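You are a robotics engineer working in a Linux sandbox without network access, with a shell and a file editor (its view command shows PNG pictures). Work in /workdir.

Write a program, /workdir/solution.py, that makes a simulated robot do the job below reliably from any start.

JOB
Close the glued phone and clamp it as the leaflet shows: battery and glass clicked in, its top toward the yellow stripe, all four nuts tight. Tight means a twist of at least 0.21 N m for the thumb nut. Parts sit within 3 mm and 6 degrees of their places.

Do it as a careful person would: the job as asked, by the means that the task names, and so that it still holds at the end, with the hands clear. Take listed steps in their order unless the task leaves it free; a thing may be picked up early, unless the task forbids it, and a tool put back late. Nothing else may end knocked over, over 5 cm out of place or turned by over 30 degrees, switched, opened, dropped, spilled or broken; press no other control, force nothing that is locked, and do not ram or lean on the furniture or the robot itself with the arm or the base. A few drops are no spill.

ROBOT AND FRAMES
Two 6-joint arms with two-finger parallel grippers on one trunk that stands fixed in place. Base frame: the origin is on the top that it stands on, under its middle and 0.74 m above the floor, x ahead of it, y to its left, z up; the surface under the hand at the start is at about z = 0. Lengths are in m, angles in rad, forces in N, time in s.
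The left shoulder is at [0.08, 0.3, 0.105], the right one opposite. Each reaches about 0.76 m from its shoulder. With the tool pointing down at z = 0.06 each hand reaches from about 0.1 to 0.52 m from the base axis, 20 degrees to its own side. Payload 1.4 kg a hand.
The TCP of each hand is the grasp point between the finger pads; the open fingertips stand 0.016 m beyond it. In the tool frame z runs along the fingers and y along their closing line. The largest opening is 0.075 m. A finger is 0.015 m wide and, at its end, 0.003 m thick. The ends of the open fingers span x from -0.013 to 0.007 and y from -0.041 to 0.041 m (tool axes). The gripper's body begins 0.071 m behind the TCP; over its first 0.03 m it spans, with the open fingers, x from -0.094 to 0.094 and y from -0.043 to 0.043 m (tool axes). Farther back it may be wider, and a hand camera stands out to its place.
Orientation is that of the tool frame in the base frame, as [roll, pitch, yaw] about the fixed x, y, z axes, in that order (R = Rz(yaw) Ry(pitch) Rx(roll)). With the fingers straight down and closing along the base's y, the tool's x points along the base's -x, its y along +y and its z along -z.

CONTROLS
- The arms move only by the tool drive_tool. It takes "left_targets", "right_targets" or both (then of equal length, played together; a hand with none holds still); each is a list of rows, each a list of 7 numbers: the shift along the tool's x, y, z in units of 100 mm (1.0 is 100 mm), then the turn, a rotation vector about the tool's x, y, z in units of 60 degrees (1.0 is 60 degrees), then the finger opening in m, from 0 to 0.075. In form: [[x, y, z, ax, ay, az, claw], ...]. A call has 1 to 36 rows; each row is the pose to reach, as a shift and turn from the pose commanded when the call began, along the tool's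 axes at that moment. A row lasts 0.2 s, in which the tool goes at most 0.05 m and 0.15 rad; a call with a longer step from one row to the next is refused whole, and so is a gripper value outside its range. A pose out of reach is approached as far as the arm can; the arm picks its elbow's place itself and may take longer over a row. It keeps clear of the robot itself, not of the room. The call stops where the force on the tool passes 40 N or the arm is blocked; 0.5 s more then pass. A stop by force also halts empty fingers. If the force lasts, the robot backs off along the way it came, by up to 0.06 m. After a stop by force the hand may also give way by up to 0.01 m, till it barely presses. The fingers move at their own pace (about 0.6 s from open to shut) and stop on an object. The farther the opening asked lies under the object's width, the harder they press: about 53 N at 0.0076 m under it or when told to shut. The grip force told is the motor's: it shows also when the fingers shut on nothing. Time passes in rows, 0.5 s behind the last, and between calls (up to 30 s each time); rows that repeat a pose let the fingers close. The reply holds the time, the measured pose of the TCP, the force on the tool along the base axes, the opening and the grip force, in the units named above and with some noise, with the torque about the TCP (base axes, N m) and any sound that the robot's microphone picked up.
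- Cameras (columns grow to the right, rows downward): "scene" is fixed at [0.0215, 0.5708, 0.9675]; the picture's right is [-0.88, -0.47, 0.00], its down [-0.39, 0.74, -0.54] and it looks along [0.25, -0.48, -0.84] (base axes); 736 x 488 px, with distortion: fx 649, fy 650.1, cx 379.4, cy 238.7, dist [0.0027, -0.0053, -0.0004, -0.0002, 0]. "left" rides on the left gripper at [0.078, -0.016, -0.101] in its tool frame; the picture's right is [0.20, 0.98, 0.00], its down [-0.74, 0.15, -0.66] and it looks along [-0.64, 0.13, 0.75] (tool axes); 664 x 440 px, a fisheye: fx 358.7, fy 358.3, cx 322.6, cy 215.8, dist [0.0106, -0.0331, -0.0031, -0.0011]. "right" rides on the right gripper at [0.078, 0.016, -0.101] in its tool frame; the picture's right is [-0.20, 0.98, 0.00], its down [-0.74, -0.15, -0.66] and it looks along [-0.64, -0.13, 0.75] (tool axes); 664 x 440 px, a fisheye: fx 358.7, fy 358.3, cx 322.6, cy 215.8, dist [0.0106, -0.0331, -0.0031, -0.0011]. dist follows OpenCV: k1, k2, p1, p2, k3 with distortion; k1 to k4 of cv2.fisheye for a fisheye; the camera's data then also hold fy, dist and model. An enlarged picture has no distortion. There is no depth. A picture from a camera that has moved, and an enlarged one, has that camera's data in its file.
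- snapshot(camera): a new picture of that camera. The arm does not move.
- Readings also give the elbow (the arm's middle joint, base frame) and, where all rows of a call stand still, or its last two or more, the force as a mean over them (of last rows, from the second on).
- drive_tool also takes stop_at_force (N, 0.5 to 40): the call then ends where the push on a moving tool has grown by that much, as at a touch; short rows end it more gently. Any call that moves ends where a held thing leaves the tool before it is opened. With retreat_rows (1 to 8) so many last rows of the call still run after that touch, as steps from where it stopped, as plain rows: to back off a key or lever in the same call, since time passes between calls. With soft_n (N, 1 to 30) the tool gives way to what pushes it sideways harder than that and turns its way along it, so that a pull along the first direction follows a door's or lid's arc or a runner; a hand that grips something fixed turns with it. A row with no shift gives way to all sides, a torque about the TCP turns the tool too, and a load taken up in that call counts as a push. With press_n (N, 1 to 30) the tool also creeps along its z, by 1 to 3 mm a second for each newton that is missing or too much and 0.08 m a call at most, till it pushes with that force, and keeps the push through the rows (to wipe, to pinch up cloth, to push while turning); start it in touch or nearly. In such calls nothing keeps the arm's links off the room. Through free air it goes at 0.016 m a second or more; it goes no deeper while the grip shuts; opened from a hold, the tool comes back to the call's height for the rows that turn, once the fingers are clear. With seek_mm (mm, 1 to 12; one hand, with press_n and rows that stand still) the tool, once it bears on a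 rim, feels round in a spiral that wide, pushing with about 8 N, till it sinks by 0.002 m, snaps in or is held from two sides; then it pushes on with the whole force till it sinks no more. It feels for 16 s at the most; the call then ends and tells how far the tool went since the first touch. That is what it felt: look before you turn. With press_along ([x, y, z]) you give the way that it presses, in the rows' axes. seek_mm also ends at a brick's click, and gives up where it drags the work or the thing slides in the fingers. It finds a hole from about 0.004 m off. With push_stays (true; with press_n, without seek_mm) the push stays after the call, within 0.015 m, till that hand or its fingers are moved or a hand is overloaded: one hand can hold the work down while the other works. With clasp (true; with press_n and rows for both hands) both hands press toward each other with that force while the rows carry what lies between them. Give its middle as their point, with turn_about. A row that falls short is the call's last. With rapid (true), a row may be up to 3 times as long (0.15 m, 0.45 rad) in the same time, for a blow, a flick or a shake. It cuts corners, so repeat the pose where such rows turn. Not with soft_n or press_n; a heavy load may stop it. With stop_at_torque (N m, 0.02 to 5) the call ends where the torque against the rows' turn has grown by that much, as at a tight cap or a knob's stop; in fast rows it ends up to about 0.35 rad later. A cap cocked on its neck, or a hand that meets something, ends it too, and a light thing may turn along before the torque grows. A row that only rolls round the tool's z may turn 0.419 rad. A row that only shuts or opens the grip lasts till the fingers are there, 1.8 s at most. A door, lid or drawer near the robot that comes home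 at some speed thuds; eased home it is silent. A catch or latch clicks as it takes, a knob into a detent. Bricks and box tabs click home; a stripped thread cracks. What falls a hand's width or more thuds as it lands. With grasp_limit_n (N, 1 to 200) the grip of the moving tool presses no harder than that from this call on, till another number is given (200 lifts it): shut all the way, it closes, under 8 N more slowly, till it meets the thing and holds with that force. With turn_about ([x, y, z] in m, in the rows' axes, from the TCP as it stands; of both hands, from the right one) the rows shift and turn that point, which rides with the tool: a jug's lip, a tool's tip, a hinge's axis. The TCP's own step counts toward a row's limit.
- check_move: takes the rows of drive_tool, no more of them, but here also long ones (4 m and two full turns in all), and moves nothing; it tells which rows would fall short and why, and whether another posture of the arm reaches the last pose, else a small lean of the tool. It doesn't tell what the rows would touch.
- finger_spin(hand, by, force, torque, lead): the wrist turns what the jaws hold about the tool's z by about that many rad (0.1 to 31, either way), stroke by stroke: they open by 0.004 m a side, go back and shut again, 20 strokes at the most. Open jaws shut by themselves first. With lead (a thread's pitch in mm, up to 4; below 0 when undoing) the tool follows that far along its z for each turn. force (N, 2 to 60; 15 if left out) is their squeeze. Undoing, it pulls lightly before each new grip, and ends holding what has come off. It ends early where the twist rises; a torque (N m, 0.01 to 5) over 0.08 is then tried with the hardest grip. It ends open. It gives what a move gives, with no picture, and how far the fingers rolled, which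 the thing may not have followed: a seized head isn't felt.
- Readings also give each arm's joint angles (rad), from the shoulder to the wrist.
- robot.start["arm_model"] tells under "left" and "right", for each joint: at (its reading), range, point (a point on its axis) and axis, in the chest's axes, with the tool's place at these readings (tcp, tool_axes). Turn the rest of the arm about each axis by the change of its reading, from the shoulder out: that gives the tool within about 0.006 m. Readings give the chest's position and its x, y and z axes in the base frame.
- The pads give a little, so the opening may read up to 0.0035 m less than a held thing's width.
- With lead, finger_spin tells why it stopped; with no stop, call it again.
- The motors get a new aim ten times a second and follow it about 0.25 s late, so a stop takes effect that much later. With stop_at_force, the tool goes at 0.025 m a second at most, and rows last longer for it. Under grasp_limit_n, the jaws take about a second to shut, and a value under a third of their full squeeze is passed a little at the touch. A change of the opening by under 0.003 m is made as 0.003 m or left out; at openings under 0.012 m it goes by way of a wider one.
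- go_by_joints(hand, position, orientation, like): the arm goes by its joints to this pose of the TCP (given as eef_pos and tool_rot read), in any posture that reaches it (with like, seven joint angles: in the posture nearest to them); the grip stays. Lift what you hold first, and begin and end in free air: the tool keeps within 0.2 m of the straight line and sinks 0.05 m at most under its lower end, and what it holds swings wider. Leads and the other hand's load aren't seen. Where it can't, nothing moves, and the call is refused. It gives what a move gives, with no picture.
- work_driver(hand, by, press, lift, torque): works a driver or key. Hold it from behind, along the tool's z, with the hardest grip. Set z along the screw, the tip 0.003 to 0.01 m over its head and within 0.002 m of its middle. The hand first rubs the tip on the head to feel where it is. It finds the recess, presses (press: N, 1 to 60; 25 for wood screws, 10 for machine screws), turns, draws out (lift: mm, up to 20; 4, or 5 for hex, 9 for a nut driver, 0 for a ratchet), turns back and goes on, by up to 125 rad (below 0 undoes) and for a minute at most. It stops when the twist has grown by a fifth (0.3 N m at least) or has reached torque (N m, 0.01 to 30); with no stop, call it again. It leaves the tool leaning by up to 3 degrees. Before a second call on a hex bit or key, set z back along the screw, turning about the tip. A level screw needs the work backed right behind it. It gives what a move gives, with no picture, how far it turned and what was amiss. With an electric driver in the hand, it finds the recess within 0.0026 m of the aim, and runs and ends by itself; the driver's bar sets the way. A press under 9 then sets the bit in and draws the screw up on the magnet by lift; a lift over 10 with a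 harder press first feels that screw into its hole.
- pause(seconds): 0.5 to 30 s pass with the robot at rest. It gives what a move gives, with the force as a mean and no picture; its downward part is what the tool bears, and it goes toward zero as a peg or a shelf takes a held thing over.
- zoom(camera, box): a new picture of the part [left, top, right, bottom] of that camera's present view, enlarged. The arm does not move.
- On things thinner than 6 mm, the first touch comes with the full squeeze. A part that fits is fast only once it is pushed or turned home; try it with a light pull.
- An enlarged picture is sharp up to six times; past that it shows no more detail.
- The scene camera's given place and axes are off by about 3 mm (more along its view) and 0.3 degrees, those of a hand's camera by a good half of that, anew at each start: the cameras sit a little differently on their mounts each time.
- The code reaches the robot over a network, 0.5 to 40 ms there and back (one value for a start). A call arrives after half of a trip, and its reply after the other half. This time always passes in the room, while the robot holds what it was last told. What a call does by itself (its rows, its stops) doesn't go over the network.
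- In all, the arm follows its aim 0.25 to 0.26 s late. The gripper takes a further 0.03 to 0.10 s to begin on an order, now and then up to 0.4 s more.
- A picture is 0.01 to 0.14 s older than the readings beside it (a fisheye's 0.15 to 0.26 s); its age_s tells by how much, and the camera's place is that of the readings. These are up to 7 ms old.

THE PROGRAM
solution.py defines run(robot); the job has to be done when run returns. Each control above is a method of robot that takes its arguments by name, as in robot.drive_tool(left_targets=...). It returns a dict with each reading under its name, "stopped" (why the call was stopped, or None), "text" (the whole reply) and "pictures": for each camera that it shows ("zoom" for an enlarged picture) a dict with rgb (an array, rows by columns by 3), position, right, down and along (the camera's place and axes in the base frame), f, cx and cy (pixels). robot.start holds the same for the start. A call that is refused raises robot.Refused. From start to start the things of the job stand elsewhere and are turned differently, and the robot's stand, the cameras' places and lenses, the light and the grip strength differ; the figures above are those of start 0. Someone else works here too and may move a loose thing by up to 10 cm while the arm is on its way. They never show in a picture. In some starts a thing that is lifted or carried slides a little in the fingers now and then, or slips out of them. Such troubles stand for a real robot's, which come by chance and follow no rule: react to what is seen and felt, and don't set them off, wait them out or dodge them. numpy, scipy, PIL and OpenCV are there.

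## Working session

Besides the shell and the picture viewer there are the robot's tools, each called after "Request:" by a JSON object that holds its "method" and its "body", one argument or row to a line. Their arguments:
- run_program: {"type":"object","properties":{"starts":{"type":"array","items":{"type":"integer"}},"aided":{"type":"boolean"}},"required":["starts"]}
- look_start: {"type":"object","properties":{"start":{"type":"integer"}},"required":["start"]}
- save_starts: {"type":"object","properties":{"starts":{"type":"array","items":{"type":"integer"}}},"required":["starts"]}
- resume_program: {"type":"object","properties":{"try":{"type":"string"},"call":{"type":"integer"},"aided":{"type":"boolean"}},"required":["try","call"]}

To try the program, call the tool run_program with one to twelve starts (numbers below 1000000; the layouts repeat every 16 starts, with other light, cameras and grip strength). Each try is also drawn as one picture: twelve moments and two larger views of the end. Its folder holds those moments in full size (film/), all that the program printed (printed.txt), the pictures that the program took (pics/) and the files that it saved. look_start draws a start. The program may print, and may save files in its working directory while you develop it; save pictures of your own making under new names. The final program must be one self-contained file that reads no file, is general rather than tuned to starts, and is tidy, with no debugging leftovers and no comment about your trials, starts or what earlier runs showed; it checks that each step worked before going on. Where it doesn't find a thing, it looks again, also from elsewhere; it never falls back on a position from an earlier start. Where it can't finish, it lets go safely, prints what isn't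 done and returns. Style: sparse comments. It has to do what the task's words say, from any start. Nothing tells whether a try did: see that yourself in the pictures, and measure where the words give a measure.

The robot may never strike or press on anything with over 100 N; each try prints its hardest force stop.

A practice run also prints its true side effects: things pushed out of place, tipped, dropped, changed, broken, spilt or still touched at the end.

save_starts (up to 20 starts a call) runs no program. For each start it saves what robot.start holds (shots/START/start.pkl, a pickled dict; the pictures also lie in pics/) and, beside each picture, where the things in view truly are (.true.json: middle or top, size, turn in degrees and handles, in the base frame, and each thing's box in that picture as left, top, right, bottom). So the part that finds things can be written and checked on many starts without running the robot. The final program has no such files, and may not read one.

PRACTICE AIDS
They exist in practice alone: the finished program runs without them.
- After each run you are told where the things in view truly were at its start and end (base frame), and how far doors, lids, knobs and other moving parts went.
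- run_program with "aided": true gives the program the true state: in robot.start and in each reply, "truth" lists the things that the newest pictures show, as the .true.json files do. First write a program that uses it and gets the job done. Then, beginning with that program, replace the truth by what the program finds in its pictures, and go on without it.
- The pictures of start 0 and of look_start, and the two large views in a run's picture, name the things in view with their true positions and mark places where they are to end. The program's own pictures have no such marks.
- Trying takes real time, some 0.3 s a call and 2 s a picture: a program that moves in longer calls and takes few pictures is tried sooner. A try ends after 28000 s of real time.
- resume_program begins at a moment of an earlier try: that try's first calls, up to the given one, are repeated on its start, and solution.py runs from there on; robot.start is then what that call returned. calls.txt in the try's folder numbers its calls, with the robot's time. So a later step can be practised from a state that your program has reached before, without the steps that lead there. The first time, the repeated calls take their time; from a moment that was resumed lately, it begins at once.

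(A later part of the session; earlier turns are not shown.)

```bash
cd /workdir; cat src/a_geom.py src/b_vision.py
```

```text
import cv2
import numpy as np
from scipy.spatial import ConvexHull
from scipy.spatial.transform import Rotation

MM = 0.001
DEG = np.pi / 180
UP = np.array([0.0, 0.0, 1.0])
UNITS = np.array([MM] * 3 + [DEG] * 3)


# ---------------------------------------------------------------- geometry

def pose(R=None, p=None):
    T = np.eye(4)
    if R is not None:
        T[:3, :3] = R
    if p is not None:
        T[:3, 3] = p
    return T


def shift(x, y, z):
    return pose(p=(x, y, z))


def turn(axis, a):
    i, j = ((1, 2), (2, 0), (0, 1))["xyz".index(axis)]
    T = np.eye(4)
    T[i, i] = T[j, j] = np.cos(a)
    T[j, i] = np.sin(a)
    T[i, j] = -T[j, i]
    return T


def flat(x, y, z, yaw):
    return shift(x, y, z) @ turn("z", yaw)


def inv(T):
    return pose(T[:3, :3].T, -T[:3, :3].T @ T[:3, 3])


def apply(T, pts):
    return np.asarray(pts, float) @ T[:3, :3].T + T[:3, 3]


def rotmat(v):
    return cv2.Rodrigues(np.array(v, float))[0]


def rotvec(R):
    return Rotation.from_matrix(R[:3, :3]).as_rotvec()


def step(v):
    return pose(rotmat(v[3:]), v[:3])


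def unstep(T):
    return np.r_[T[:3, 3], rotvec(T)]


def wrap(a, period=2 * np.pi):
    return (a + period / 2) % period - period / 2


def unit(v):
    return v / (np.linalg.norm(v, axis=-1, keepdims=True) + 1e-12)


def norm(v):
    return float(np.linalg.norm(v))


def yaw_of(T):
    return float(np.arctan2(T[1, 0] - T[0, 1], T[0, 0] + T[1, 1]))


def tilt_of(T):
    return float(np.arccos(np.clip(T[2, 2], -1, 1)))


def raised(T, dz):
    return shift(0, 0, dz) @ T


def blend(A, B, s):
    return pose(A[:3, :3] @ rotmat(s * rotvec(inv(A) @ B)), (1 - s) * A[:3, 3] + s * B[:3, 3])


# ---------------------------------------------------------------- arm kinematics

ROOT = {"left": np.array([0.06, 0.3, 0.1051]), "right": np.array([0.06, -0.3, 0.1051])}
SHOULDER, UPPER, FORE, FORE_BEND, WRIST = 0.02, 0.264, 0.2522, 0.2402, 0.0741
TOOL = shift(0.044, 0, 0.1662)
Q_LOW = np.array([-2.5, -1.53, 0.04, -1.535, -1.53, -2.059])
Q_HIGH = np.array([2.5, 2.05, 3.05, 1.535, 1.53, 2.059])


def links(side, q):
    """Frames at the six joints, then the tool."""
    a = shift(*ROOT[side]) @ turn("z", q[0])
    b = a @ shift(SHOULDER, 0, 0) @ turn("y", q[1])
    c = b @ shift(0, 0, UPPER) @ turn("y", q[2] - FORE_BEND)
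    d = c @ shift(0, 0, FORE) @ turn("y", q[3] + FORE_BEND)
    e = d @ shift(0, 0, WRIST) @ turn("x", q[4])
    f = e @ turn("z", q[5])
    return a, b, c, d, e, f, f @ TOOL


def forward(side, q):
    return links(side, q)[-1]


def inverse(side, T):
    """Joint angles of the elbow-up posture for one or many poses; NaN beyond the arm's length."""
    W = T @ inv(TOOL)
    x, y, z = np.moveaxis(W[..., :3, 3] - ROOT[side], -1, 0)
    az = np.arctan2(y, x)
    cos, sin = np.cos(az)[..., None], np.sin(az)[..., None]
    out, across = cos * W[..., 0, :3] + sin * W[..., 1, :3], cos * W[..., 1, :3] - sin * W[..., 0, :3]
    pitch = np.arctan2(out[..., 2], W[..., 2, 2]) % (2 * np.pi)
    side_lean = -np.arcsin(np.clip(across[..., 2], -1, 1))
    roll = np.arctan2(across[..., 0], across[..., 1])
    r = np.hypot(x, y) - SHOULDER - WRIST * np.sin(pitch)
    h = z - WRIST * np.cos(pitch)
    c = (r * r + h * h - UPPER ** 2 - FORE ** 2) / (2 * UPPER * FORE)
    bend = np.arccos(np.where(np.abs(c) < 0.995, c, np.nan))
    lift = np.arctan2(r, h) - np.arctan2(FORE * np.sin(bend), UPPER + FORE * c)
    elbow = bend + FORE_BEND
    return np.stack([az, lift, elbow, pitch - lift - elbow, side_lean, roll], -1)


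def leeway(q):
    """Smallest distance of a joint from its limits, in rad."""
    return np.nan_to_num(np.minimum(q - Q_LOW, Q_HIGH - q).min(-1), nan=-1.0)


def jacobian(side, q, point):
    """Motion (shift, turn; base axes) per joint motion of a point given in the tool's frame."""
    frames = links(side, q)
    tip = apply(frames[-1], point)
    axes = np.array([F[:3, k] for F, k in zip(frames, (2, 1, 1, 1, 0, 2))])
    arms = tip - np.array([F[:3, 3] for F in frames[:6]])
    return np.vstack([np.cross(axes, arms).T, axes.T])


def tool_down(p, yaw, tilt=0.0):
    """Tool pose at p: the camera looks toward yaw, the fingers lean that way by tilt."""
    return flat(*p, yaw) @ turn("y", np.pi - tilt)


# ---------------------------------------------------------------- pictures

class Picture:
    def __init__(self, data):
        self.rgb = data["rgb"]
        self.focal = np.array([data["f"], data.get("fy", data["f"])], float)
        self.centre = np.array([data["cx"], data["cy"]], float)
        self.fisheye = data.get("model") == "fisheye"
        self.dist = np.array(data.get("dist", np.zeros(5)), float)
        u, _, vt = np.linalg.svd(np.array([data["right"], data["down"], data["along"]]).T)
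        self.pose = pose(u @ vt, data["position"])
        self.size = np.array(self.rgb.shape[1::-1])
        self.blurs = {}

    def warp(self, r):
        k = self.dist
        if not self.fisheye:
            return r * (1 + k[0] * r ** 2 + k[1] * r ** 4)
        t = np.arctan(r)
        return t * (1 + t * t * (k[0] + t * t * (k[1] + t * t * (k[2] + t * t * k[3]))))

    def project(self, X):
        """Pixels of points given in the camera's frame."""
        X = np.asarray(X, float)
        xy = X[..., :2] / np.maximum(X[..., 2:], 0.3 * np.linalg.norm(X, axis=-1, keepdims=True))
        r = np.linalg.norm(xy, axis=-1, keepdims=True) + 1e-12
        return xy / r * self.warp(r) * self.focal + self.centre

    def rays(self, uv):
        xy = (np.asarray(uv, float) - self.centre) / self.focal
        d = np.linalg.norm(xy, axis=-1, keepdims=True) + 1e-12
        if self.fisheye or self.dist.any():
            table = np.tan(np.linspace(0, 1.25, 600))
            xy = xy / d * np.interp(d, self.warp(table), table)
        return unit(np.concatenate([xy, np.ones_like(d)], -1))

    def shows(self, X, margin=2.0):
        uv = self.project(X)
        ahead = X[..., 2] > 0.52 * np.linalg.norm(X, axis=-1)
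        return ahead & (uv > margin).all(-1) & (uv < self.size - 1 - margin).all(-1)

    def blurred(self, sigma):
        if sigma not in self.blurs:
            self.blurs[sigma] = cv2.GaussianBlur(self.rgb.astype(np.float32), (0, 0), sigma)
        return self.blurs[sigma]


# ---------------------------------------------------------------- shapes

# A cue weighs the change of log colour across an edge; it is positive toward the part.
BRIGHT = np.array([1, 1, 1]) / 3
WHITE = np.array([0.0, 0.2, 0.8])
GREEN = np.array([-0.7, 1.0, -0.3])
BLUE = np.array([-1.0, 0.0, 1.0])
YELLOW = np.array([0.5, 0.5, -1.0])
COPPER = np.array([1.0, -0.5, -0.5])
DARK = np.array([-1.0, 0.0, 0.0])
ANY = np.zeros(3)


def rect(x0, x1, y0, y1):
    return np.array([[x0, y0], [x1, y0], [x1, y1], [x0, y1]], float)


def ring(x, y, r, n=16):
    a = (np.arange(n) + 0.5) * 2 * np.pi / n
    return np.c_[x + r * np.cos(a), y + r * np.sin(a)]


def rounded(hx, hy, r, n=3):
    a = np.linspace(0, np.pi / 2, n + 1)
    return np.vstack([np.c_[sx * (hx - r) + r * np.cos(a + k * np.pi / 2), sy * (hy - r) + r * np.sin(a + k * np.pi / 2)]
                      for k, (sx, sy) in enumerate([(1, 1), (-1, 1), (-1, -1), (1, -1)])])


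class Shape:
    """Edges to look for and convex solids that hide them; built in mm, kept in m."""

    def __init__(self, spacing=2.0, graze=0.08):
        self.spacing, self.graze = spacing, graze
        self.edges = np.zeros((0, 8, 3))
        self.rods = []
        self.solids, self.hulls = [], []
        self.points = np.zeros((0, 3))

    def edge(self, a, b, n1, n2, outer, crease):
        """Edge a-b with face 1 on its left; a cue of None leaves that case out."""
        a, b = np.array(a, float), np.array(b, float)
        d, length = unit(b - a), norm(b - a)
        count = max(1, int(length / self.spacing + 0.37))
        rows = np.zeros((count, 8, 3))
        rows[:, 0] = (a + np.outer((np.arange(count) + 0.5) / count, b - a)) * MM
        cues = [np.full(3, np.nan) if c is None else c for c in (outer, crease)]
        rows[:, 1:] = [d, n1, n2, np.cross(n1, d), np.cross(d, n2), *cues]
        self.edges = np.concatenate([self.edges, rows])

    def solid(self, points):
        points = np.array(points, float) * MM
        planes = ConvexHull(points).equations
        self.solids.append(planes[np.unique(planes.round(6), axis=0, return_index=True)[1]])
        self.hulls.append(points)
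        self.points = np.vstack([self.points, points])

    def block(self, poly, z0, z1):
        self.solid([[x, y, z] for x, y in poly for z in (z0, z1)])

    def rim(self, poly, z, outer, crease, up=1):
        for a, b in zip(poly, np.roll(poly, -1, 0)):
            side = unit(np.array([b[1] - a[1], a[0] - b[0], 0]))
            self.edge([*a, z], [*b, z], *((UP, side) if up > 0 else (side, -UP)), outer, crease)

    def corners(self, poly, z0, z1, outer):
        sides = unit(np.c_[(np.roll(poly, -1, 0) - poly)[:, ::-1] * [1, -1], np.zeros(len(poly))])
        for i, p in enumerate(poly):
            self.edge([*p, z0], [*p, z1], sides[i - 1], sides[i], outer, None)

    def prism(self, poly, z0, z1, outer, crease=BRIGHT):
        self.block(poly, z0, z1)
        self.rim(poly, z1, outer, crease)
        self.rim(poly, z0, outer, None, up=-1)
        self.corners(poly, z0, z1, outer)

    def decal(self, poly, z, cue):
        for a, b in zip(poly, np.roll(poly, -1, 0)):
            self.edge([*a, z], [*b, z], UP, UP, None, cue)

    def hole(self, x, y, r, z, cue=-BRIGHT):
        self.decal(ring(x, y, r), z, cue)

    def rod(self, x, y, r, z0, z1, cue):
        count = max(1, int((z1 - z0) / self.spacing + 0.37))
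        for z in z0 + (np.arange(count) + 0.5) / count * (z1 - z0):
            self.rods.append([x * MM, y * MM, z * MM, r * MM, *cue])

    def facing(self, eye):
        """Edge points turned to the eye: place, tangent, way into the part, cue."""
        P, D, n1, n2, f1, f2, outer, crease = self.edges.transpose(1, 0, 2)
        view = unit(eye - P)
        one, two = (n1 * view).sum(1), (n2 * view).sum(1)
        cue = np.where(((one > 0) & (two > 0))[:, None], crease, outer)
        keep = (np.maximum(one, two) > self.graze) & ~np.isnan(cue[:, 0])
        keep &= (np.minimum(one, two) <= 0) | (np.minimum(one, two) > self.graze)
        found = [np.stack([P, D, np.where((one > 0)[:, None], f1, f2), cue], 1)[keep]]
        if self.rods:
            rods = np.array(self.rods)
            to = (eye - rods[:, :3]) * [1, 1, 0]
            c = np.minimum(rods[:, 3:4] / np.linalg.norm(to, axis=1, keepdims=True), 1)
            for sign in (1, -1):
                out = unit(to) * c + sign * np.cross(UP, unit(to)) * np.sqrt(1 - c * c)
                found.append(np.stack([rods[:, :3] + out * rods[:, 3:4], np.tile(UP, (len(rods), 1)), -out,
                                       rods[:, 4:]], 1)[c[:, 0] < 0.5])
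        return np.concatenate(found)

    def hides(self, eye, P, grow):
        """Which of the points lie behind a solid."""
        hidden = np.zeros(len(P), bool)
        for planes in self.solids:
            room = grow - planes[:, 3] - planes[:, :3] @ eye
            rate = (P - eye) @ planes[:, :3].T
            t = room / np.where(np.abs(rate) < 1e-12, 1e-12, rate)
            first = np.where(rate < -1e-12, t, 0).max(1)
            last = np.where(rate > -1e-12, t, 1).min(1)
            hidden |= first < np.minimum(last, 1)
        return hidden


# ---------------------------------------------------------------- fitting shapes to pictures

def loose(*sigma):
    """A spread from shifts in mm and turns in degrees."""
    return np.diag(UNITS * sigma)[:, np.array(sigma) > 0]


class Body:
    """A shape on its parent or the camera, free to leave its nominal pose by spread @ z with z about 1."""

    def __init__(self, shape, nominal, parent=None, spread=None, seen=True, margin=1.5 * MM):
        self.shape, self.nominal, self.parent, self.seen, self.margin = shape, nominal, parent, seen, margin
        self.spread = np.zeros((6, 0)) if spread is None else spread
        self.z = np.zeros(self.spread.shape[1])
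        self.cov = np.eye(len(self.z))
        self.count = self.matched = 0

    @property
    def delta(self):
        return self.spread @ self.z

    @property
    def local(self):
        return self.nominal @ step(self.delta)

    @property
    def pose(self):
        return self.local if self.parent is None else self.parent.pose @ self.local

    @property
    def chain(self):
        return [self] + ([] if self.parent is None else self.parent.chain)

    @property
    def support(self):
        return self.matched / max(self.count, 1)


class Edges:
    """The edge points of some bodies that a picture should show."""

    def __init__(self, picture, bodies):
        self.picture = picture
        poses = [b.pose for b in bodies]
        rows, owner = [np.zeros((0, 4, 3))], [np.zeros(0, int)]
        for i, (b, T) in enumerate(zip(bodies, poses)):
            if b.shape is not None and b.seen:
                e = b.shape.facing(inv(T)[:3, 3])
                e[:, :3] = e[:, :3] @ T[:3, :3].T
                e[:, 0] += T[:3, 3]
                rows.append(e[picture.shows(e[:, 0], 4)])
                owner.append(np.full(len(rows[-1]), i))
        rows, owner = np.concatenate(rows), np.concatenate(owner)
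        roots = np.array([id(b.chain[-1]) for b in bodies])
        for b, T, root in zip(bodies, poses, roots):
            if b.shape is not None and b.shape.solids and len(rows):
                back, kin = inv(T), roots[owner] == root
                P, hidden = apply(back, rows[:, 0]), np.zeros(len(rows), bool)
                for group, grow in ((kin, -0.25 * MM), (~kin, b.margin)):
                    if group.any():
                        hidden[group] = b.shape.hides(back[:3, 3], P[group], grow)
                rows, owner = rows[~hidden], owner[~hidden]
        X, eps = rows[:, 0], 1e-5
        uv = picture.project(X)
        slopes = np.stack([(picture.project(X + eps * a) - uv) / eps for a in np.eye(3)], -1)
        along = np.einsum("nij,nj->ni", slopes, rows[:, 1])
        normal = unit(along)[:, ::-1] * [1, -1]
        normal *= np.where((np.einsum("nij,nj->ni", slopes, rows[:, 2]) * normal).sum(1) < 0, -1, 1)[:, None]
        gain = np.einsum("ni,nij->nj", normal, slopes)
        self.X, self.uv, self.normal, self.gain, self.cue, self.owner = X, uv, normal, gain, rows[:, 3], owner
        self.weight = np.clip(np.linalg.norm(along, axis=1) / np.linalg.norm(gain, axis=1), 0.05, 1)
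        self.pixel = max(1.0, float(np.sqrt(picture.focal[0] / 450)))

    def jacobian(self, bodies, columns):
        """Pixel shift along each normal per sigma of each freedom."""
        J = np.zeros((len(self.X), sum(len(c) for c in columns)))
        for b, cols in zip(bodies, columns):
            if len(cols):
                moved = np.array([any(a is b for a in other.chain) for other in bodies])[self.owner]
                T = b.pose
                axes = T[:3, :3] @ rotmat(b.delta[3:]).T
                g = self.gain[moved]
                J[np.ix_(moved, cols)] = np.c_[g @ axes, np.cross(self.X[moved] - T[:3, 3], g) @ axes] @ b.spread
        return J

    def search(self, radius, keep=3):
        """The likeliest colour steps along each normal: offsets in pixels, and weights."""
        pace = float(max(0.7, 2.0 ** np.round(np.log2(radius / 14))))
        n = int(radius / pace) + 4
        t = np.arange(-n, n + 1) * pace
        side = self.normal[:, ::-1] * [1, -1]
        image, line = self.picture.blurred(max(0.7, 0.8 * pace)), 0
        for s in (-1.5, 0, 1.5):
            at = (self.uv + s * self.pixel * side)[:, None] + t[None, :, None] * self.normal[:, None]
            line = line + cv2.remap(image, at.astype(np.float32), None, cv2.INTER_LINEAR,
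                                    borderMode=cv2.BORDER_REPLICATE) / 3
        slope = np.linalg.norm(line[:, 2:] - line[:, :-2], axis=2)[:, 1:-1]
        logs = np.log(line + 8)
        change = np.einsum("nlc,nc->nl", logs[:, 4:] - logs[:, :-4], self.cue.astype(np.float32))
        fits = np.where(self.cue.any(1)[:, None], np.clip(change / 0.12, 0, 1), 0.7)[:, 1:-1]
        before, mid, after = slope[:, :-2], slope[:, 1:-1], slope[:, 2:]
        score = ((mid > before) & (mid >= after) & (mid > 3)) * fits * mid / (mid + 14)
        best = np.argsort(-score, axis=1)[:, :keep]
        fine = 0.5 * (before - after) / np.minimum(before - 2 * mid + after, -1e-3)
        offsets = t[3:-3][best] + pace * np.clip(np.take_along_axis(fine, best, 1), -0.5, 0.5)
        return offsets, np.take_along_axis(score, best, 1)


def fit(pictures, bodies, reach=(8, 3, 1.2)):
    """Moves the bodies onto the edges in pictures from one camera place; reach (mm) narrows pass by pass."""
    sizes = np.cumsum([0] + [len(b.z) for b in bodies])
    columns = [np.arange(a, b) for a, b in zip(sizes, sizes[1:])]
    z, H, seen = np.concatenate([b.z for b in bodies]), np.eye(sizes[-1]), []
    for far in reach:
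        seen = [e for e in (Edges(p, bodies) for p in pictures) if len(e.X)]
        if not seen:
            break
        J, offsets, scores, wide, fine = [], [], [], [], []
        for e in seen:
            J.append(e.jacobian(bodies, columns))
            radius = max(far * MM * float(np.median(np.linalg.norm(e.gain, axis=1))), 3 * e.pixel)
            e.offsets, e.scores = e.search(radius)
            offsets.append(e.offsets)
            scores.append(e.scores)
            fine.append(np.full(len(e.X), 0.6 * e.pixel))
            wide.append(np.clip(1.5 * np.linalg.norm(J[-1], axis=1), fine[-1], radius / 2))
        J, offsets, scores, wide, fine = map(np.concatenate, (J, offsets, scores, wide, fine))
        weight = np.concatenate([e.weight for e in seen])
        dz = np.zeros(len(z))
        for narrow in (1, 1, 0.7, 0.7, 0.5, 0.5, 0.35, 0.35, 0.25, 0.25):
            spread = np.maximum(wide * narrow, fine)
            miss = offsets - (J @ dz)[:, None]
            belief = scores * np.exp(-0.5 * (miss / spread[:, None]) ** 2)
            total = belief.sum(1) + 1e-9
            w = weight * total / (total + 0.15) / (2.5 * spread) ** 2
            H = np.eye(len(z)) + J.T @ (J * w[:, None])
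            dz = np.linalg.solve(H, J.T @ (w * (belief * offsets).sum(1) / total) - z)
        z = z + dz
        for b, cols in zip(bodies, columns):
            b.z = z[cols]
    cov = np.linalg.inv(H)
    if seen:
        hit = ((np.abs(offsets - (J @ dz)[:, None]) < 2.2 * fine[:, None]) & (scores > 0.15)).any(1)
        owner = np.concatenate([e.owner for e in seen])
    for i, (b, cols) in enumerate(zip(bodies, columns)):
        b.cov = cov[np.ix_(cols, cols)]
        b.count = float(weight[owner == i].sum()) if seen else 0
        b.matched = float(weight[hit & (owner == i)].sum()) if seen else 0
```

```bash
cd /workdir; cat src/c_parts.py src/d_arm.py
```

```text
# ---------------------------------------------------------------- the parts (mm; z = 0 at the foot)

X_AXIS, Y_AXIS = np.eye(3)[:2]
STUDS = [(-42, -55), (42, 55), (42, -55), (-42, 55)]
PLATE, STUD_TOP = 15, 60


def mirrored(shape, sign, a, b, n1, n2, outer, crease):
    m = np.array([1, sign, 1])
    a, b = (a, b)[::sign]
    shape.edge(m * a, m * b, m * unit(np.array(n1, float)), m * unit(np.array(n2, float)), outer, crease)


def base_shape():
    s = Shape(3.0, graze=0.4)
    s.prism(rect(-95, 95, -70, 70), 0.5, 14.5, DARK, None)
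    s.decal(rect(-90.1, -82, -60, 60), 15.1, YELLOW)
    s.spacing = 1.5
    for x, y in STUDS:
        s.block(ring(x, y, 2.5, 8), PLATE, STUD_TOP)
        s.rod(x, y, 3, 46, 59, ANY)
        s.rod(x, y, 2.7, 20, 43, ANY)
        s.decal(ring(x, y, 2.2, 10), 60.3, ANY)
        s.decal(ring(np.sign(x) * 42.7, np.sign(y) * 18, 1.4, 8), 22.3, BRIGHT)
    return s


def cradle_shape():
    s = Shape(1.5)
    floor, knee, top = 7.5, 19.5, 22.5
    s.block(rect(-22, 22, -36, 36), 0, floor)
    s.rim(rect(-22, 22, -36, 36), 0, GREEN, None, up=-1)
    s.corners(rect(-22, 22, -36, 36), 0, floor, GREEN)
    s.solid([[x, y, z] for y in (-36, 36) for x, z in [(14, floor), (22, floor), (22, top), (17, top), (14, knee)]])
    back, side = unit(np.array([-1.0, 0, 1])), (0, -1, 1)
    s.edge([-22, 36, floor], [-22, -36, floor], UP, -X_AXIS, GREEN, BRIGHT)
    s.edge([22, -36, top], [22, 36, top], UP, X_AXIS, GREEN, BRIGHT)
    s.edge([17, 36, top], [17, -36, top], UP, back, GREEN, BRIGHT)
    s.edge([14, 29.7, knee], [14, -29.7, knee], back, -X_AXIS, GREEN, BRIGHT)
    for g in (1, -1):
        s.solid([[x, g * y, z] for x in (-8, 14)
                 for y, z in [(29.7, floor), (36, floor), (36, top), (32.7, top), (29.7, knee)]])
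        mirrored(s, g, [-8, 36, floor], [-22, 36, floor], UP, Y_AXIS, GREEN, BRIGHT)
        mirrored(s, g, [14, 36, top], [-8, 36, top], UP, Y_AXIS, GREEN, BRIGHT)
        mirrored(s, g, [22, 36, top], [17, 36, top], UP, Y_AXIS, GREEN, BRIGHT)
        mirrored(s, g, [-8, 36, top], [-8, 32.7, top], UP, -X_AXIS, GREEN, BRIGHT)
        mirrored(s, g, [-8, 32.7, top], [14, 32.7, top], UP, side, None, BRIGHT)
        mirrored(s, g, [-8, 29.7, knee], [14, 29.7, knee], side, -Y_AXIS, None, BRIGHT)
        mirrored(s, g, [-8, 36, floor], [-8, 36, top], Y_AXIS, -X_AXIS, GREEN, None)
        mirrored(s, g, [22, 36, floor], [22, 36, top], X_AXIS, Y_AXIS, GREEN, None)
        s.hole(-8, g * 18, 3.7, floor, -GREEN / 2 - BRIGHT)
    return s


def phone_shape():
    s = Shape(2.0)
    outline = rounded(64, 29, 8)
    s.block(outline, 0, 1)
    for g in (1, -1):
        s.block(rect(-58, 58, *sorted([g * 27.6, g * 29])), 0, 7)
        s.block(rect(*sorted([g * 62.6, g * 64]), -23, 23), 0, 7)
    s.rim(outline, 7, COPPER, BRIGHT)
    s.rim(outline, 0.2, COPPER, None, up=-1)
    for inlay, cue in ((rect(-59.5, -41.5, -24.2, 24.2), GREEN), (rect(45.4, 58.4, -23.2, 23.2), DARK)):
        s.block(inlay, 1, 4.5)
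        s.rim(inlay, 4.5, cue, None)
        s.rim(inlay, 1.5, cue, None, up=-1)
    return s


def battery_shape():
    s = Shape(2.0)
    s.prism(rect(-39, 39, -17, 17), 0, 4, WHITE, None)
    return s


def glass_shape():
    s = Shape(2.0)
    s.prism(rounded(64, 29, 8), 2.3, 4, WHITE, None)
    s.decal(rect(-48, 52, -26, 26), 4, -WHITE)
    s.edge([-26, -24, 4], [-26, 24, 4], UP, UP, None, YELLOW)
    s.decal(rect(-57.5, -54.5, -9, 9), 4, -BRIGHT)
    return s


def pad_shape():
    s = Shape(2.0)
    outline = rounded(63.5, 28.5, 8)
    s.block(outline, 0, 10)
    s.rim(outline, 10, (BLUE + WHITE) / 2, BRIGHT)
    s.rim(outline, 0, COPPER, None, up=-1)
    for a, b in zip(outline, np.roll(outline, -1, 0)):
        n = unit(np.array([b[1] - a[1], a[0] - b[0], 0]))
        s.edge([*a, 4.2], [*b, 4.2], n, n, None, -COPPER)
    s.prism(rect(-17.5, 17.5, -8.8, 8.8), 10, 25.5, -BRIGHT, None)
    return s


def sleeve_shape():
    s = Shape(1.0)
    s.block(ring(0, 0, 10), 0, 28)
    s.rim(ring(0, 0, 10.03, 40), 28, WHITE, BRIGHT)
    s.rim(ring(0, 0, 10.03, 40), 0, WHITE, None, up=-1)
    s.rod(0, 0, 10, 1, 27, WHITE)
    s.hole(0, 0, 3.6, 28)
    return s


def bar_shape():
    s = Shape(1.5)
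    s.prism(rect(-10, 10, -67, 67), 0, 10, BLUE)
    for y in (-55, 55):
        s.hole(0, y, 3.8, 10, -BLUE / 2 - BRIGHT)
    return s


def nut_shape():
    s = Shape(1.0)
    s.prism(ring(0, 0, 14.1, 12), 5, 15, YELLOW, YELLOW)
    s.hole(0, 0, 3.4, 15)
    s.block(ring(0, 0, 8), 0, 5)
    s.rim(ring(0, 0, 8), 0, YELLOW, None, up=-1)
    return s


def finger_shape(g):
    """The finger on the +y (g = 1) or -y side, its pad at y = 0."""
    s = Shape(1.5, graze=0.02)
    mirrored(s, g, [-7.15, -0.2, 13], [-44.1, 1.72, -29], -Y_AXIS, (-1, 0, 0.8), -BRIGHT, None)
    mirrored(s, g, [4, -0.2, 15], [-4, -0.2, 15], -Y_AXIS, UP, -BRIGHT, None)
    mirrored(s, g, [6.84, 3.7, 10], [7.19, 8.48, -16], (0, 1, 0.2), X_AXIS, -BRIGHT, None)
    mirrored(s, g, [7.28, 12.04, -23], [7.13, 21.39, -45], (0, 1, 0.5), X_AXIS, -BRIGHT, None)
    for sections in ([(15, -5.4, 0, 2.8), (-19, -35, 1.2, 9.5)], [(-19, -35, 1.2, 9.5), (-46, -59, 2.4, 22)],
                     [(-46, -59, 2.4, 22), (-62, -92, 2.8, 24)]):
        s.solid([[x, g * y, z] for z, back, inner, outer in sections for x in (back, 7.2) for y in (inner, outer)])
    return s


def palm_shape():
    s = Shape()
    s.block(rect(-94, 16, -50, 50), -100, -56)
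    return s


FINGERS = {g: finger_shape(g) for g in (1, -1)}
PALM = palm_shape()
TIP = 16 * MM


class Kind:
    """A part's shape, how many turns leave it alike, and its grips as (x, y, fingertip z, yaw, width, cost)."""

    def __init__(self, name, shape, turns=1, grips=()):
        self.name, self.shape, self.turns, self.grips = name, shape, turns, grips
        self.height = shape.points[:, 2].max()
        self.radius = np.linalg.norm(shape.points[:, :2], axis=1).max()
        self.alike = np.array([turn("z", 2 * np.pi * k / turns) for k in range(turns)])


BASE = Kind("base", base_shape())
CRADLE = Kind("cradle", cradle_shape(), 1, [(18, 0, 10.5, yaw, 8, 0) for yaw in (90, -90)])
PHONE = Kind("phone", phone_shape(), 1, [(0, 0, z, yaw, 58, cost) for yaw in (0, 180) for z, cost in ((-1, 0), (2, 1))])
BATTERY = Kind("battery", battery_shape(), 2, [(0, 0, 0.8, 0, 34, 0)])
GLASS = Kind("glass", glass_shape(), 1, [(0, 0, z, yaw, 58, cost) for yaw in (0, 180) for z, cost in ((0, 0), (1, 1))])
PAD = Kind("pad", pad_shape(), 2, [(0, 0, 13, 0, 17.6, 0), (0, 0, 13, 90, 35, 0.5)])
SLEEVE = Kind("sleeve", sleeve_shape(), 24, [(0, 0, 15, 0, 20, 0)])
BAR = Kind("bar", bar_shape(), 2, [(0, y, 2.5, 90, 20, abs(y) / 20) for y in (0, -20, 20)])
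NUT = Kind("nut", nut_shape(), 12, [(0, 0, 5, 0, 27.3, 0)])


# ---------------------------------------------------------------- what is believed about cameras, arms and parts

class Trouble(Exception):
    """A step went wrong and may be tried again."""


class Belief:
    """Joint covariance of the errors of all arms, cameras and parts (an error-state Kalman filter)."""

    def __init__(self):
        self.P = np.zeros((0, 0))

    def add(self, sigma):
        self.P = np.pad(self.P, (0, len(sigma)))
        index = np.arange(len(self.P) - len(sigma), len(self.P))
        self.loosen(index, sigma)
        return index

    def loosen(self, index, sigma, keep=1.0):
        self.P[index] *= np.reshape(keep, (-1, 1))
        self.P[:, index] *= keep
        self.P[index, index] += np.square(sigma)

    def expect(self, eye, part):
        """The part's pose in the camera, how far it may be off, and what an offset tells about all errors."""
        def seen_with(dx):
            return inv(eye.camera(eye.x + dx)) @ part.pose

        T, eps = seen_with(0), 1e-5
        H = np.zeros((6, len(self.P)))
        H[:, eye.index] = np.transpose([unstep(inv(T) @ seen_with(eps * e)) for e in np.eye(len(eye.x))]) / eps
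        H[:, part.index] = np.eye(6)
        spread = np.linalg.cholesky(H @ self.P @ H.T + np.diag((UNITS * eye.noise) ** 2))
        return T, spread, np.linalg.solve(spread, H @ self.P).T


class SceneCamera:
    name = "scene"
    noise = np.array([0.4, 0.4, 0.4, 0.1, 0.1, 0.1])

    def __init__(self, belief, picture):
        self.mount = picture.pose
        self.x = np.zeros(6)
        self.index = belief.add(UNITS * [3, 3, 5, 0.3, 0.3, 0.3])

    def camera(self, x=None):
        return self.mount @ step(self.x if x is None else x)

    def absorb(self, dx):
        self.x = self.x + dx


class Part:
    def __init__(self, belief, kind, T, sigma):
        self.belief, self.kind, self.pose = belief, kind, T
        self.index = belief.add(UNITS * sigma)
        self.slot = None

    def put(self, T, sigma):
        self.pose = T
        self.belief.loosen(self.index, UNITS * sigma, keep=0.0)

    def absorb(self, dx):
        self.pose = self.pose @ step(dx)


# ---------------------------------------------------------------- an arm

PLAY = DEG * np.array([0.2, 0.1, 0.1, 0.15, 0.17, 0.12])
LAG = DEG * np.array([0.2, 0.4, 0.42, 0.35, 0.35, 0.3])
JITTER = DEG * np.array([0.09, 0.15, 0.17, 0.14, 0.12, 0.14])
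WANDER = 0.15 * DEG
Q_MID = np.array([0.0, 0.5, 1.5, 1.2, 0.0, 0.0])
JOINT_SETS = [np.flatnonzero([k >> j & 1 for j in range(6)]) for k in range(1, 64)]
WIDE_OPEN = 0.075


class Wire:
    """The line to the robot; keeps its newest readings."""

    def __init__(self, robot):
        self.robot, self.readings, self.sounds = robot, robot.start, ""

    def call(self, control, **args):
        try:
            reply = getattr(self.robot, control)(**args)
        except self.robot.Refused as refusal:
            raise Trouble(f"{control} refused: {refusal}")
        if "t" in reply:
            self.readings = reply
            self.sounds += " ".join(line for line in reply["text"].splitlines() if line.startswith("sound"))
        return reply

    def picture(self, camera, box=None):
        if box is None:
            return Picture(self.call("snapshot", camera=camera)["pictures"][camera])
        return Picture(self.call("zoom", camera=camera, box=[int(round(v)) for v in box])["pictures"]["zoom"])


class Arm:
    """Moves in true poses. Its errors x are: stand, joint offsets, joint gains, passing joint errors, tool."""
    noise = np.array([0.12, 0.12, 0.12, 0.06, 0.06, 0.06])

    def __init__(self, wire, belief, name, picture):
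        self.wire, self.belief, self.name = wire, belief, name
        self.command = self.reading
        self.link = inverse(name, self.reading)
        self.mount = inv(self.reading) @ picture.pose
        self.jaws = self.opening
        self.x = np.zeros(30)
        self.index = belief.add(np.r_[UNITS * [1.5, 1.5, 1.5, 0.15, 0.15, 0.15], DEG * np.array([1.5, 2, 2, 2.5, 1.5, 3]),
                                      DEG * np.array([0.3, 0.8, 0.8, 0.8, 0.3, 0.3]), [WANDER] * 6,
                                      UNITS * [1, 1, 1, 0.2, 0.2, 0.2]])
        self.held = self.grip = None

    @property
    def reading(self):
        r = self.wire.readings
        return pose(Rotation.from_euler("xyz", r[self.name + "_tool_rot"]).as_matrix(), r[self.name + "_eef_pos"])

    @property
    def opening(self):
        return self.wire.readings[self.name + "_opening"]

    @property
    def force(self):
        r = self.wire.readings
        return np.array(r.get(self.name + "_mean force", r[self.name + "_wrist_force"]))

    @property
    def torque(self):
        return np.array(self.wire.readings[self.name + "_wrist_torque"])

    @property
    def pose(self):
        return self.model(self.link, self.x)

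    def model(self, q, x):
        return step(x[:6]) @ forward(self.name, q + x[6:12] + x[12:18] * (q - Q_MID) + x[18:24]) @ step(x[24:])

    def joints(self, T):
        x = self.x
        q = inverse(self.name, inv(step(x[:6])) @ T @ inv(step(x[24:])))
        return (q - x[6:12] - x[18:24] + x[12:18] * Q_MID) / (1 + x[12:18])

    def camera(self, x=None):
        return self.model(self.link, self.x if x is None else x) @ self.mount

    def absorb(self, dx):
        self.x = self.x + dx

    def hand(self, seen=False, spread=None):
        """Palm and fingers as bodies before the hand's camera."""
        palm = Body(PALM, inv(self.mount), spread=spread, seen=False, margin=1.2 * MM)
        return [palm] + [Body(FINGERS[g], shift(0, g * self.opening / 2, 0), palm, seen=seen, margin=1.2 * MM)
                         for g in (1, -1)]

    def note(self, way):
        """Takes up the gear play along the way gone and ages the passing errors."""
        before, q = self.link, inverse(self.name, self.reading)
        for aim in way:
            self.link = np.clip(self.link, aim - PLAY - LAG, aim + PLAY + LAG)
        self.link = np.clip(self.link, q - PLAY, q + PLAY)
        moved = np.abs(np.diff([before, *way, self.link], axis=0)).sum(0) if len(way) > 4 else np.abs(self.link - before)
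        keep = np.exp(-moved / (12 * DEG)) * (1 - 0.1 * np.minimum(moved / (0.3 * DEG), 1))
        self.x[18:24] *= keep
        self.belief.loosen(self.index[18:24], WANDER * np.sqrt(1 - keep ** 2), keep)

    def send(self, aims, jaws=None, **options):
        """Plays joint aims as rows; returns why the robot stopped, if it did."""
        jaws = np.broadcast_to(self.jaws if jaws is None else jaws, len(aims))
        rows, last, q = [], self.command, inverse(self.name, self.command)
        for aim, width in zip(aims, jaws):
            d = unstep(inv(last) @ forward(self.name, aim))
            n = int(max(norm(d[:3]) / 0.045, norm(d[3:]) / 0.146)) + 1
            rows += [(q + (aim - q) * k / n, width) for k in range(1, n + 1)]
            last, q = forward(self.name, aim), aim
        while rows:
            count = len(rows) if len(rows) <= 36 else min(36, len(rows) - 4)
            batch, rows = rows[:count], rows[count:]
            targets = [[*map(float, unstep(inv(self.command) @ forward(self.name, q)) / (UNITS * ([100] * 3 + [60] * 3))),
                        float(np.clip(width, 0, WIDE_OPEN))] for q, width in batch]
            stopped = self.wire.call("drive_tool", **{self.name + "_targets": targets}, **options)["stopped"]
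            self.jaws = batch[-1][1]
            self.command = self.reading if stopped else forward(self.name, batch[-1][0])
            self.note([] if stopped else [q for q, _ in batch])
            if stopped:
                return stopped
        return None

    def aims(self, way):
        """Joint aims that run ahead of a way by the friction's lag; idle joints keep their aim."""
        lead = np.clip((inverse(self.name, self.command) - self.link) / (PLAY + LAG), -1, 1)
        aims = []
        for a, b in zip([self.link, *way], way):
            lead = np.clip(lead + (b - a) / (0.08 * DEG), -1, 1)
            aims.append(np.clip(b + lead * (PLAY + LAG), Q_LOW, Q_HIGH))
        return aims

    def follow(self, way, jaws=None, rest=2):
        if np.isnan(way).any():
            raise Trouble("out of reach")
        aims = self.aims(way)
        stopped = self.send(aims + aims[-1:] * rest, jaws)
        if stopped:
            raise Trouble(stopped)

    def line(self, goal, pace=10 * MM):
        start = self.pose
        d = unstep(inv(start) @ goal)
        n = int(max(norm(d[:3]) / pace, norm(d[3:]) / 0.12)) + 1
        return list(self.joints(np.array([blend(start, goal, k / n) for k in range(1, n + 1)])))

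    def glide(self, goal, pace=10 * MM, jaws=None, rest=2):
        self.follow(self.line(goal, pace), jaws, rest)

    def set_jaws(self, width, rest=2, **options):
        stopped = self.send([inverse(self.name, self.command)] * (1 + rest), width, **options)
        if stopped:
            raise Trouble(stopped)

    def miss(self, goal, point):
        now = self.pose
        return np.r_[apply(goal, point) - apply(now, point), rotvec(goal @ inv(now))]

    def settle(self, goal, tolerance, point=(0, 0, TIP), tries=8):
        """Nudges as few joints as will do till a point of the tool is within tolerance (mm, degrees; base axes)."""
        tolerance, boost = UNITS * tolerance, np.zeros(6)
        for done in range(tries):
            miss = self.miss(goal, point) / tolerance
            if np.abs(miss).max() < 1:
                return done
            J = jacobian(self.name, self.link, point) / tolerance[:, None]
            best = (np.inf, None, None)
            for joints in JOINT_SETS:
                dq = np.linalg.lstsq(J[:, joints], miss, rcond=None)[0]
                cost = norm(miss - J[:, joints] @ dq) ** 2 + norm(J[:, joints] * JITTER[joints]) ** 2
                best = min(best, (cost, joints, dq), key=lambda b: b[0])
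            _, joints, dq = best
            aim, before = inverse(self.name, self.command), self.link
            aim[joints] = before[joints] + dq + np.sign(dq) * (PLAY + LAG + boost)[joints]
            stopped = self.send([np.clip(aim, Q_LOW, Q_HIGH)] * 3)
            if stopped:
                raise Trouble(stopped)
            stuck = (self.link - before)[joints] / dq < 0.35
            boost[joints] = np.where(stuck, boost[joints] + 0.1 * DEG, 0)
        return tries
```

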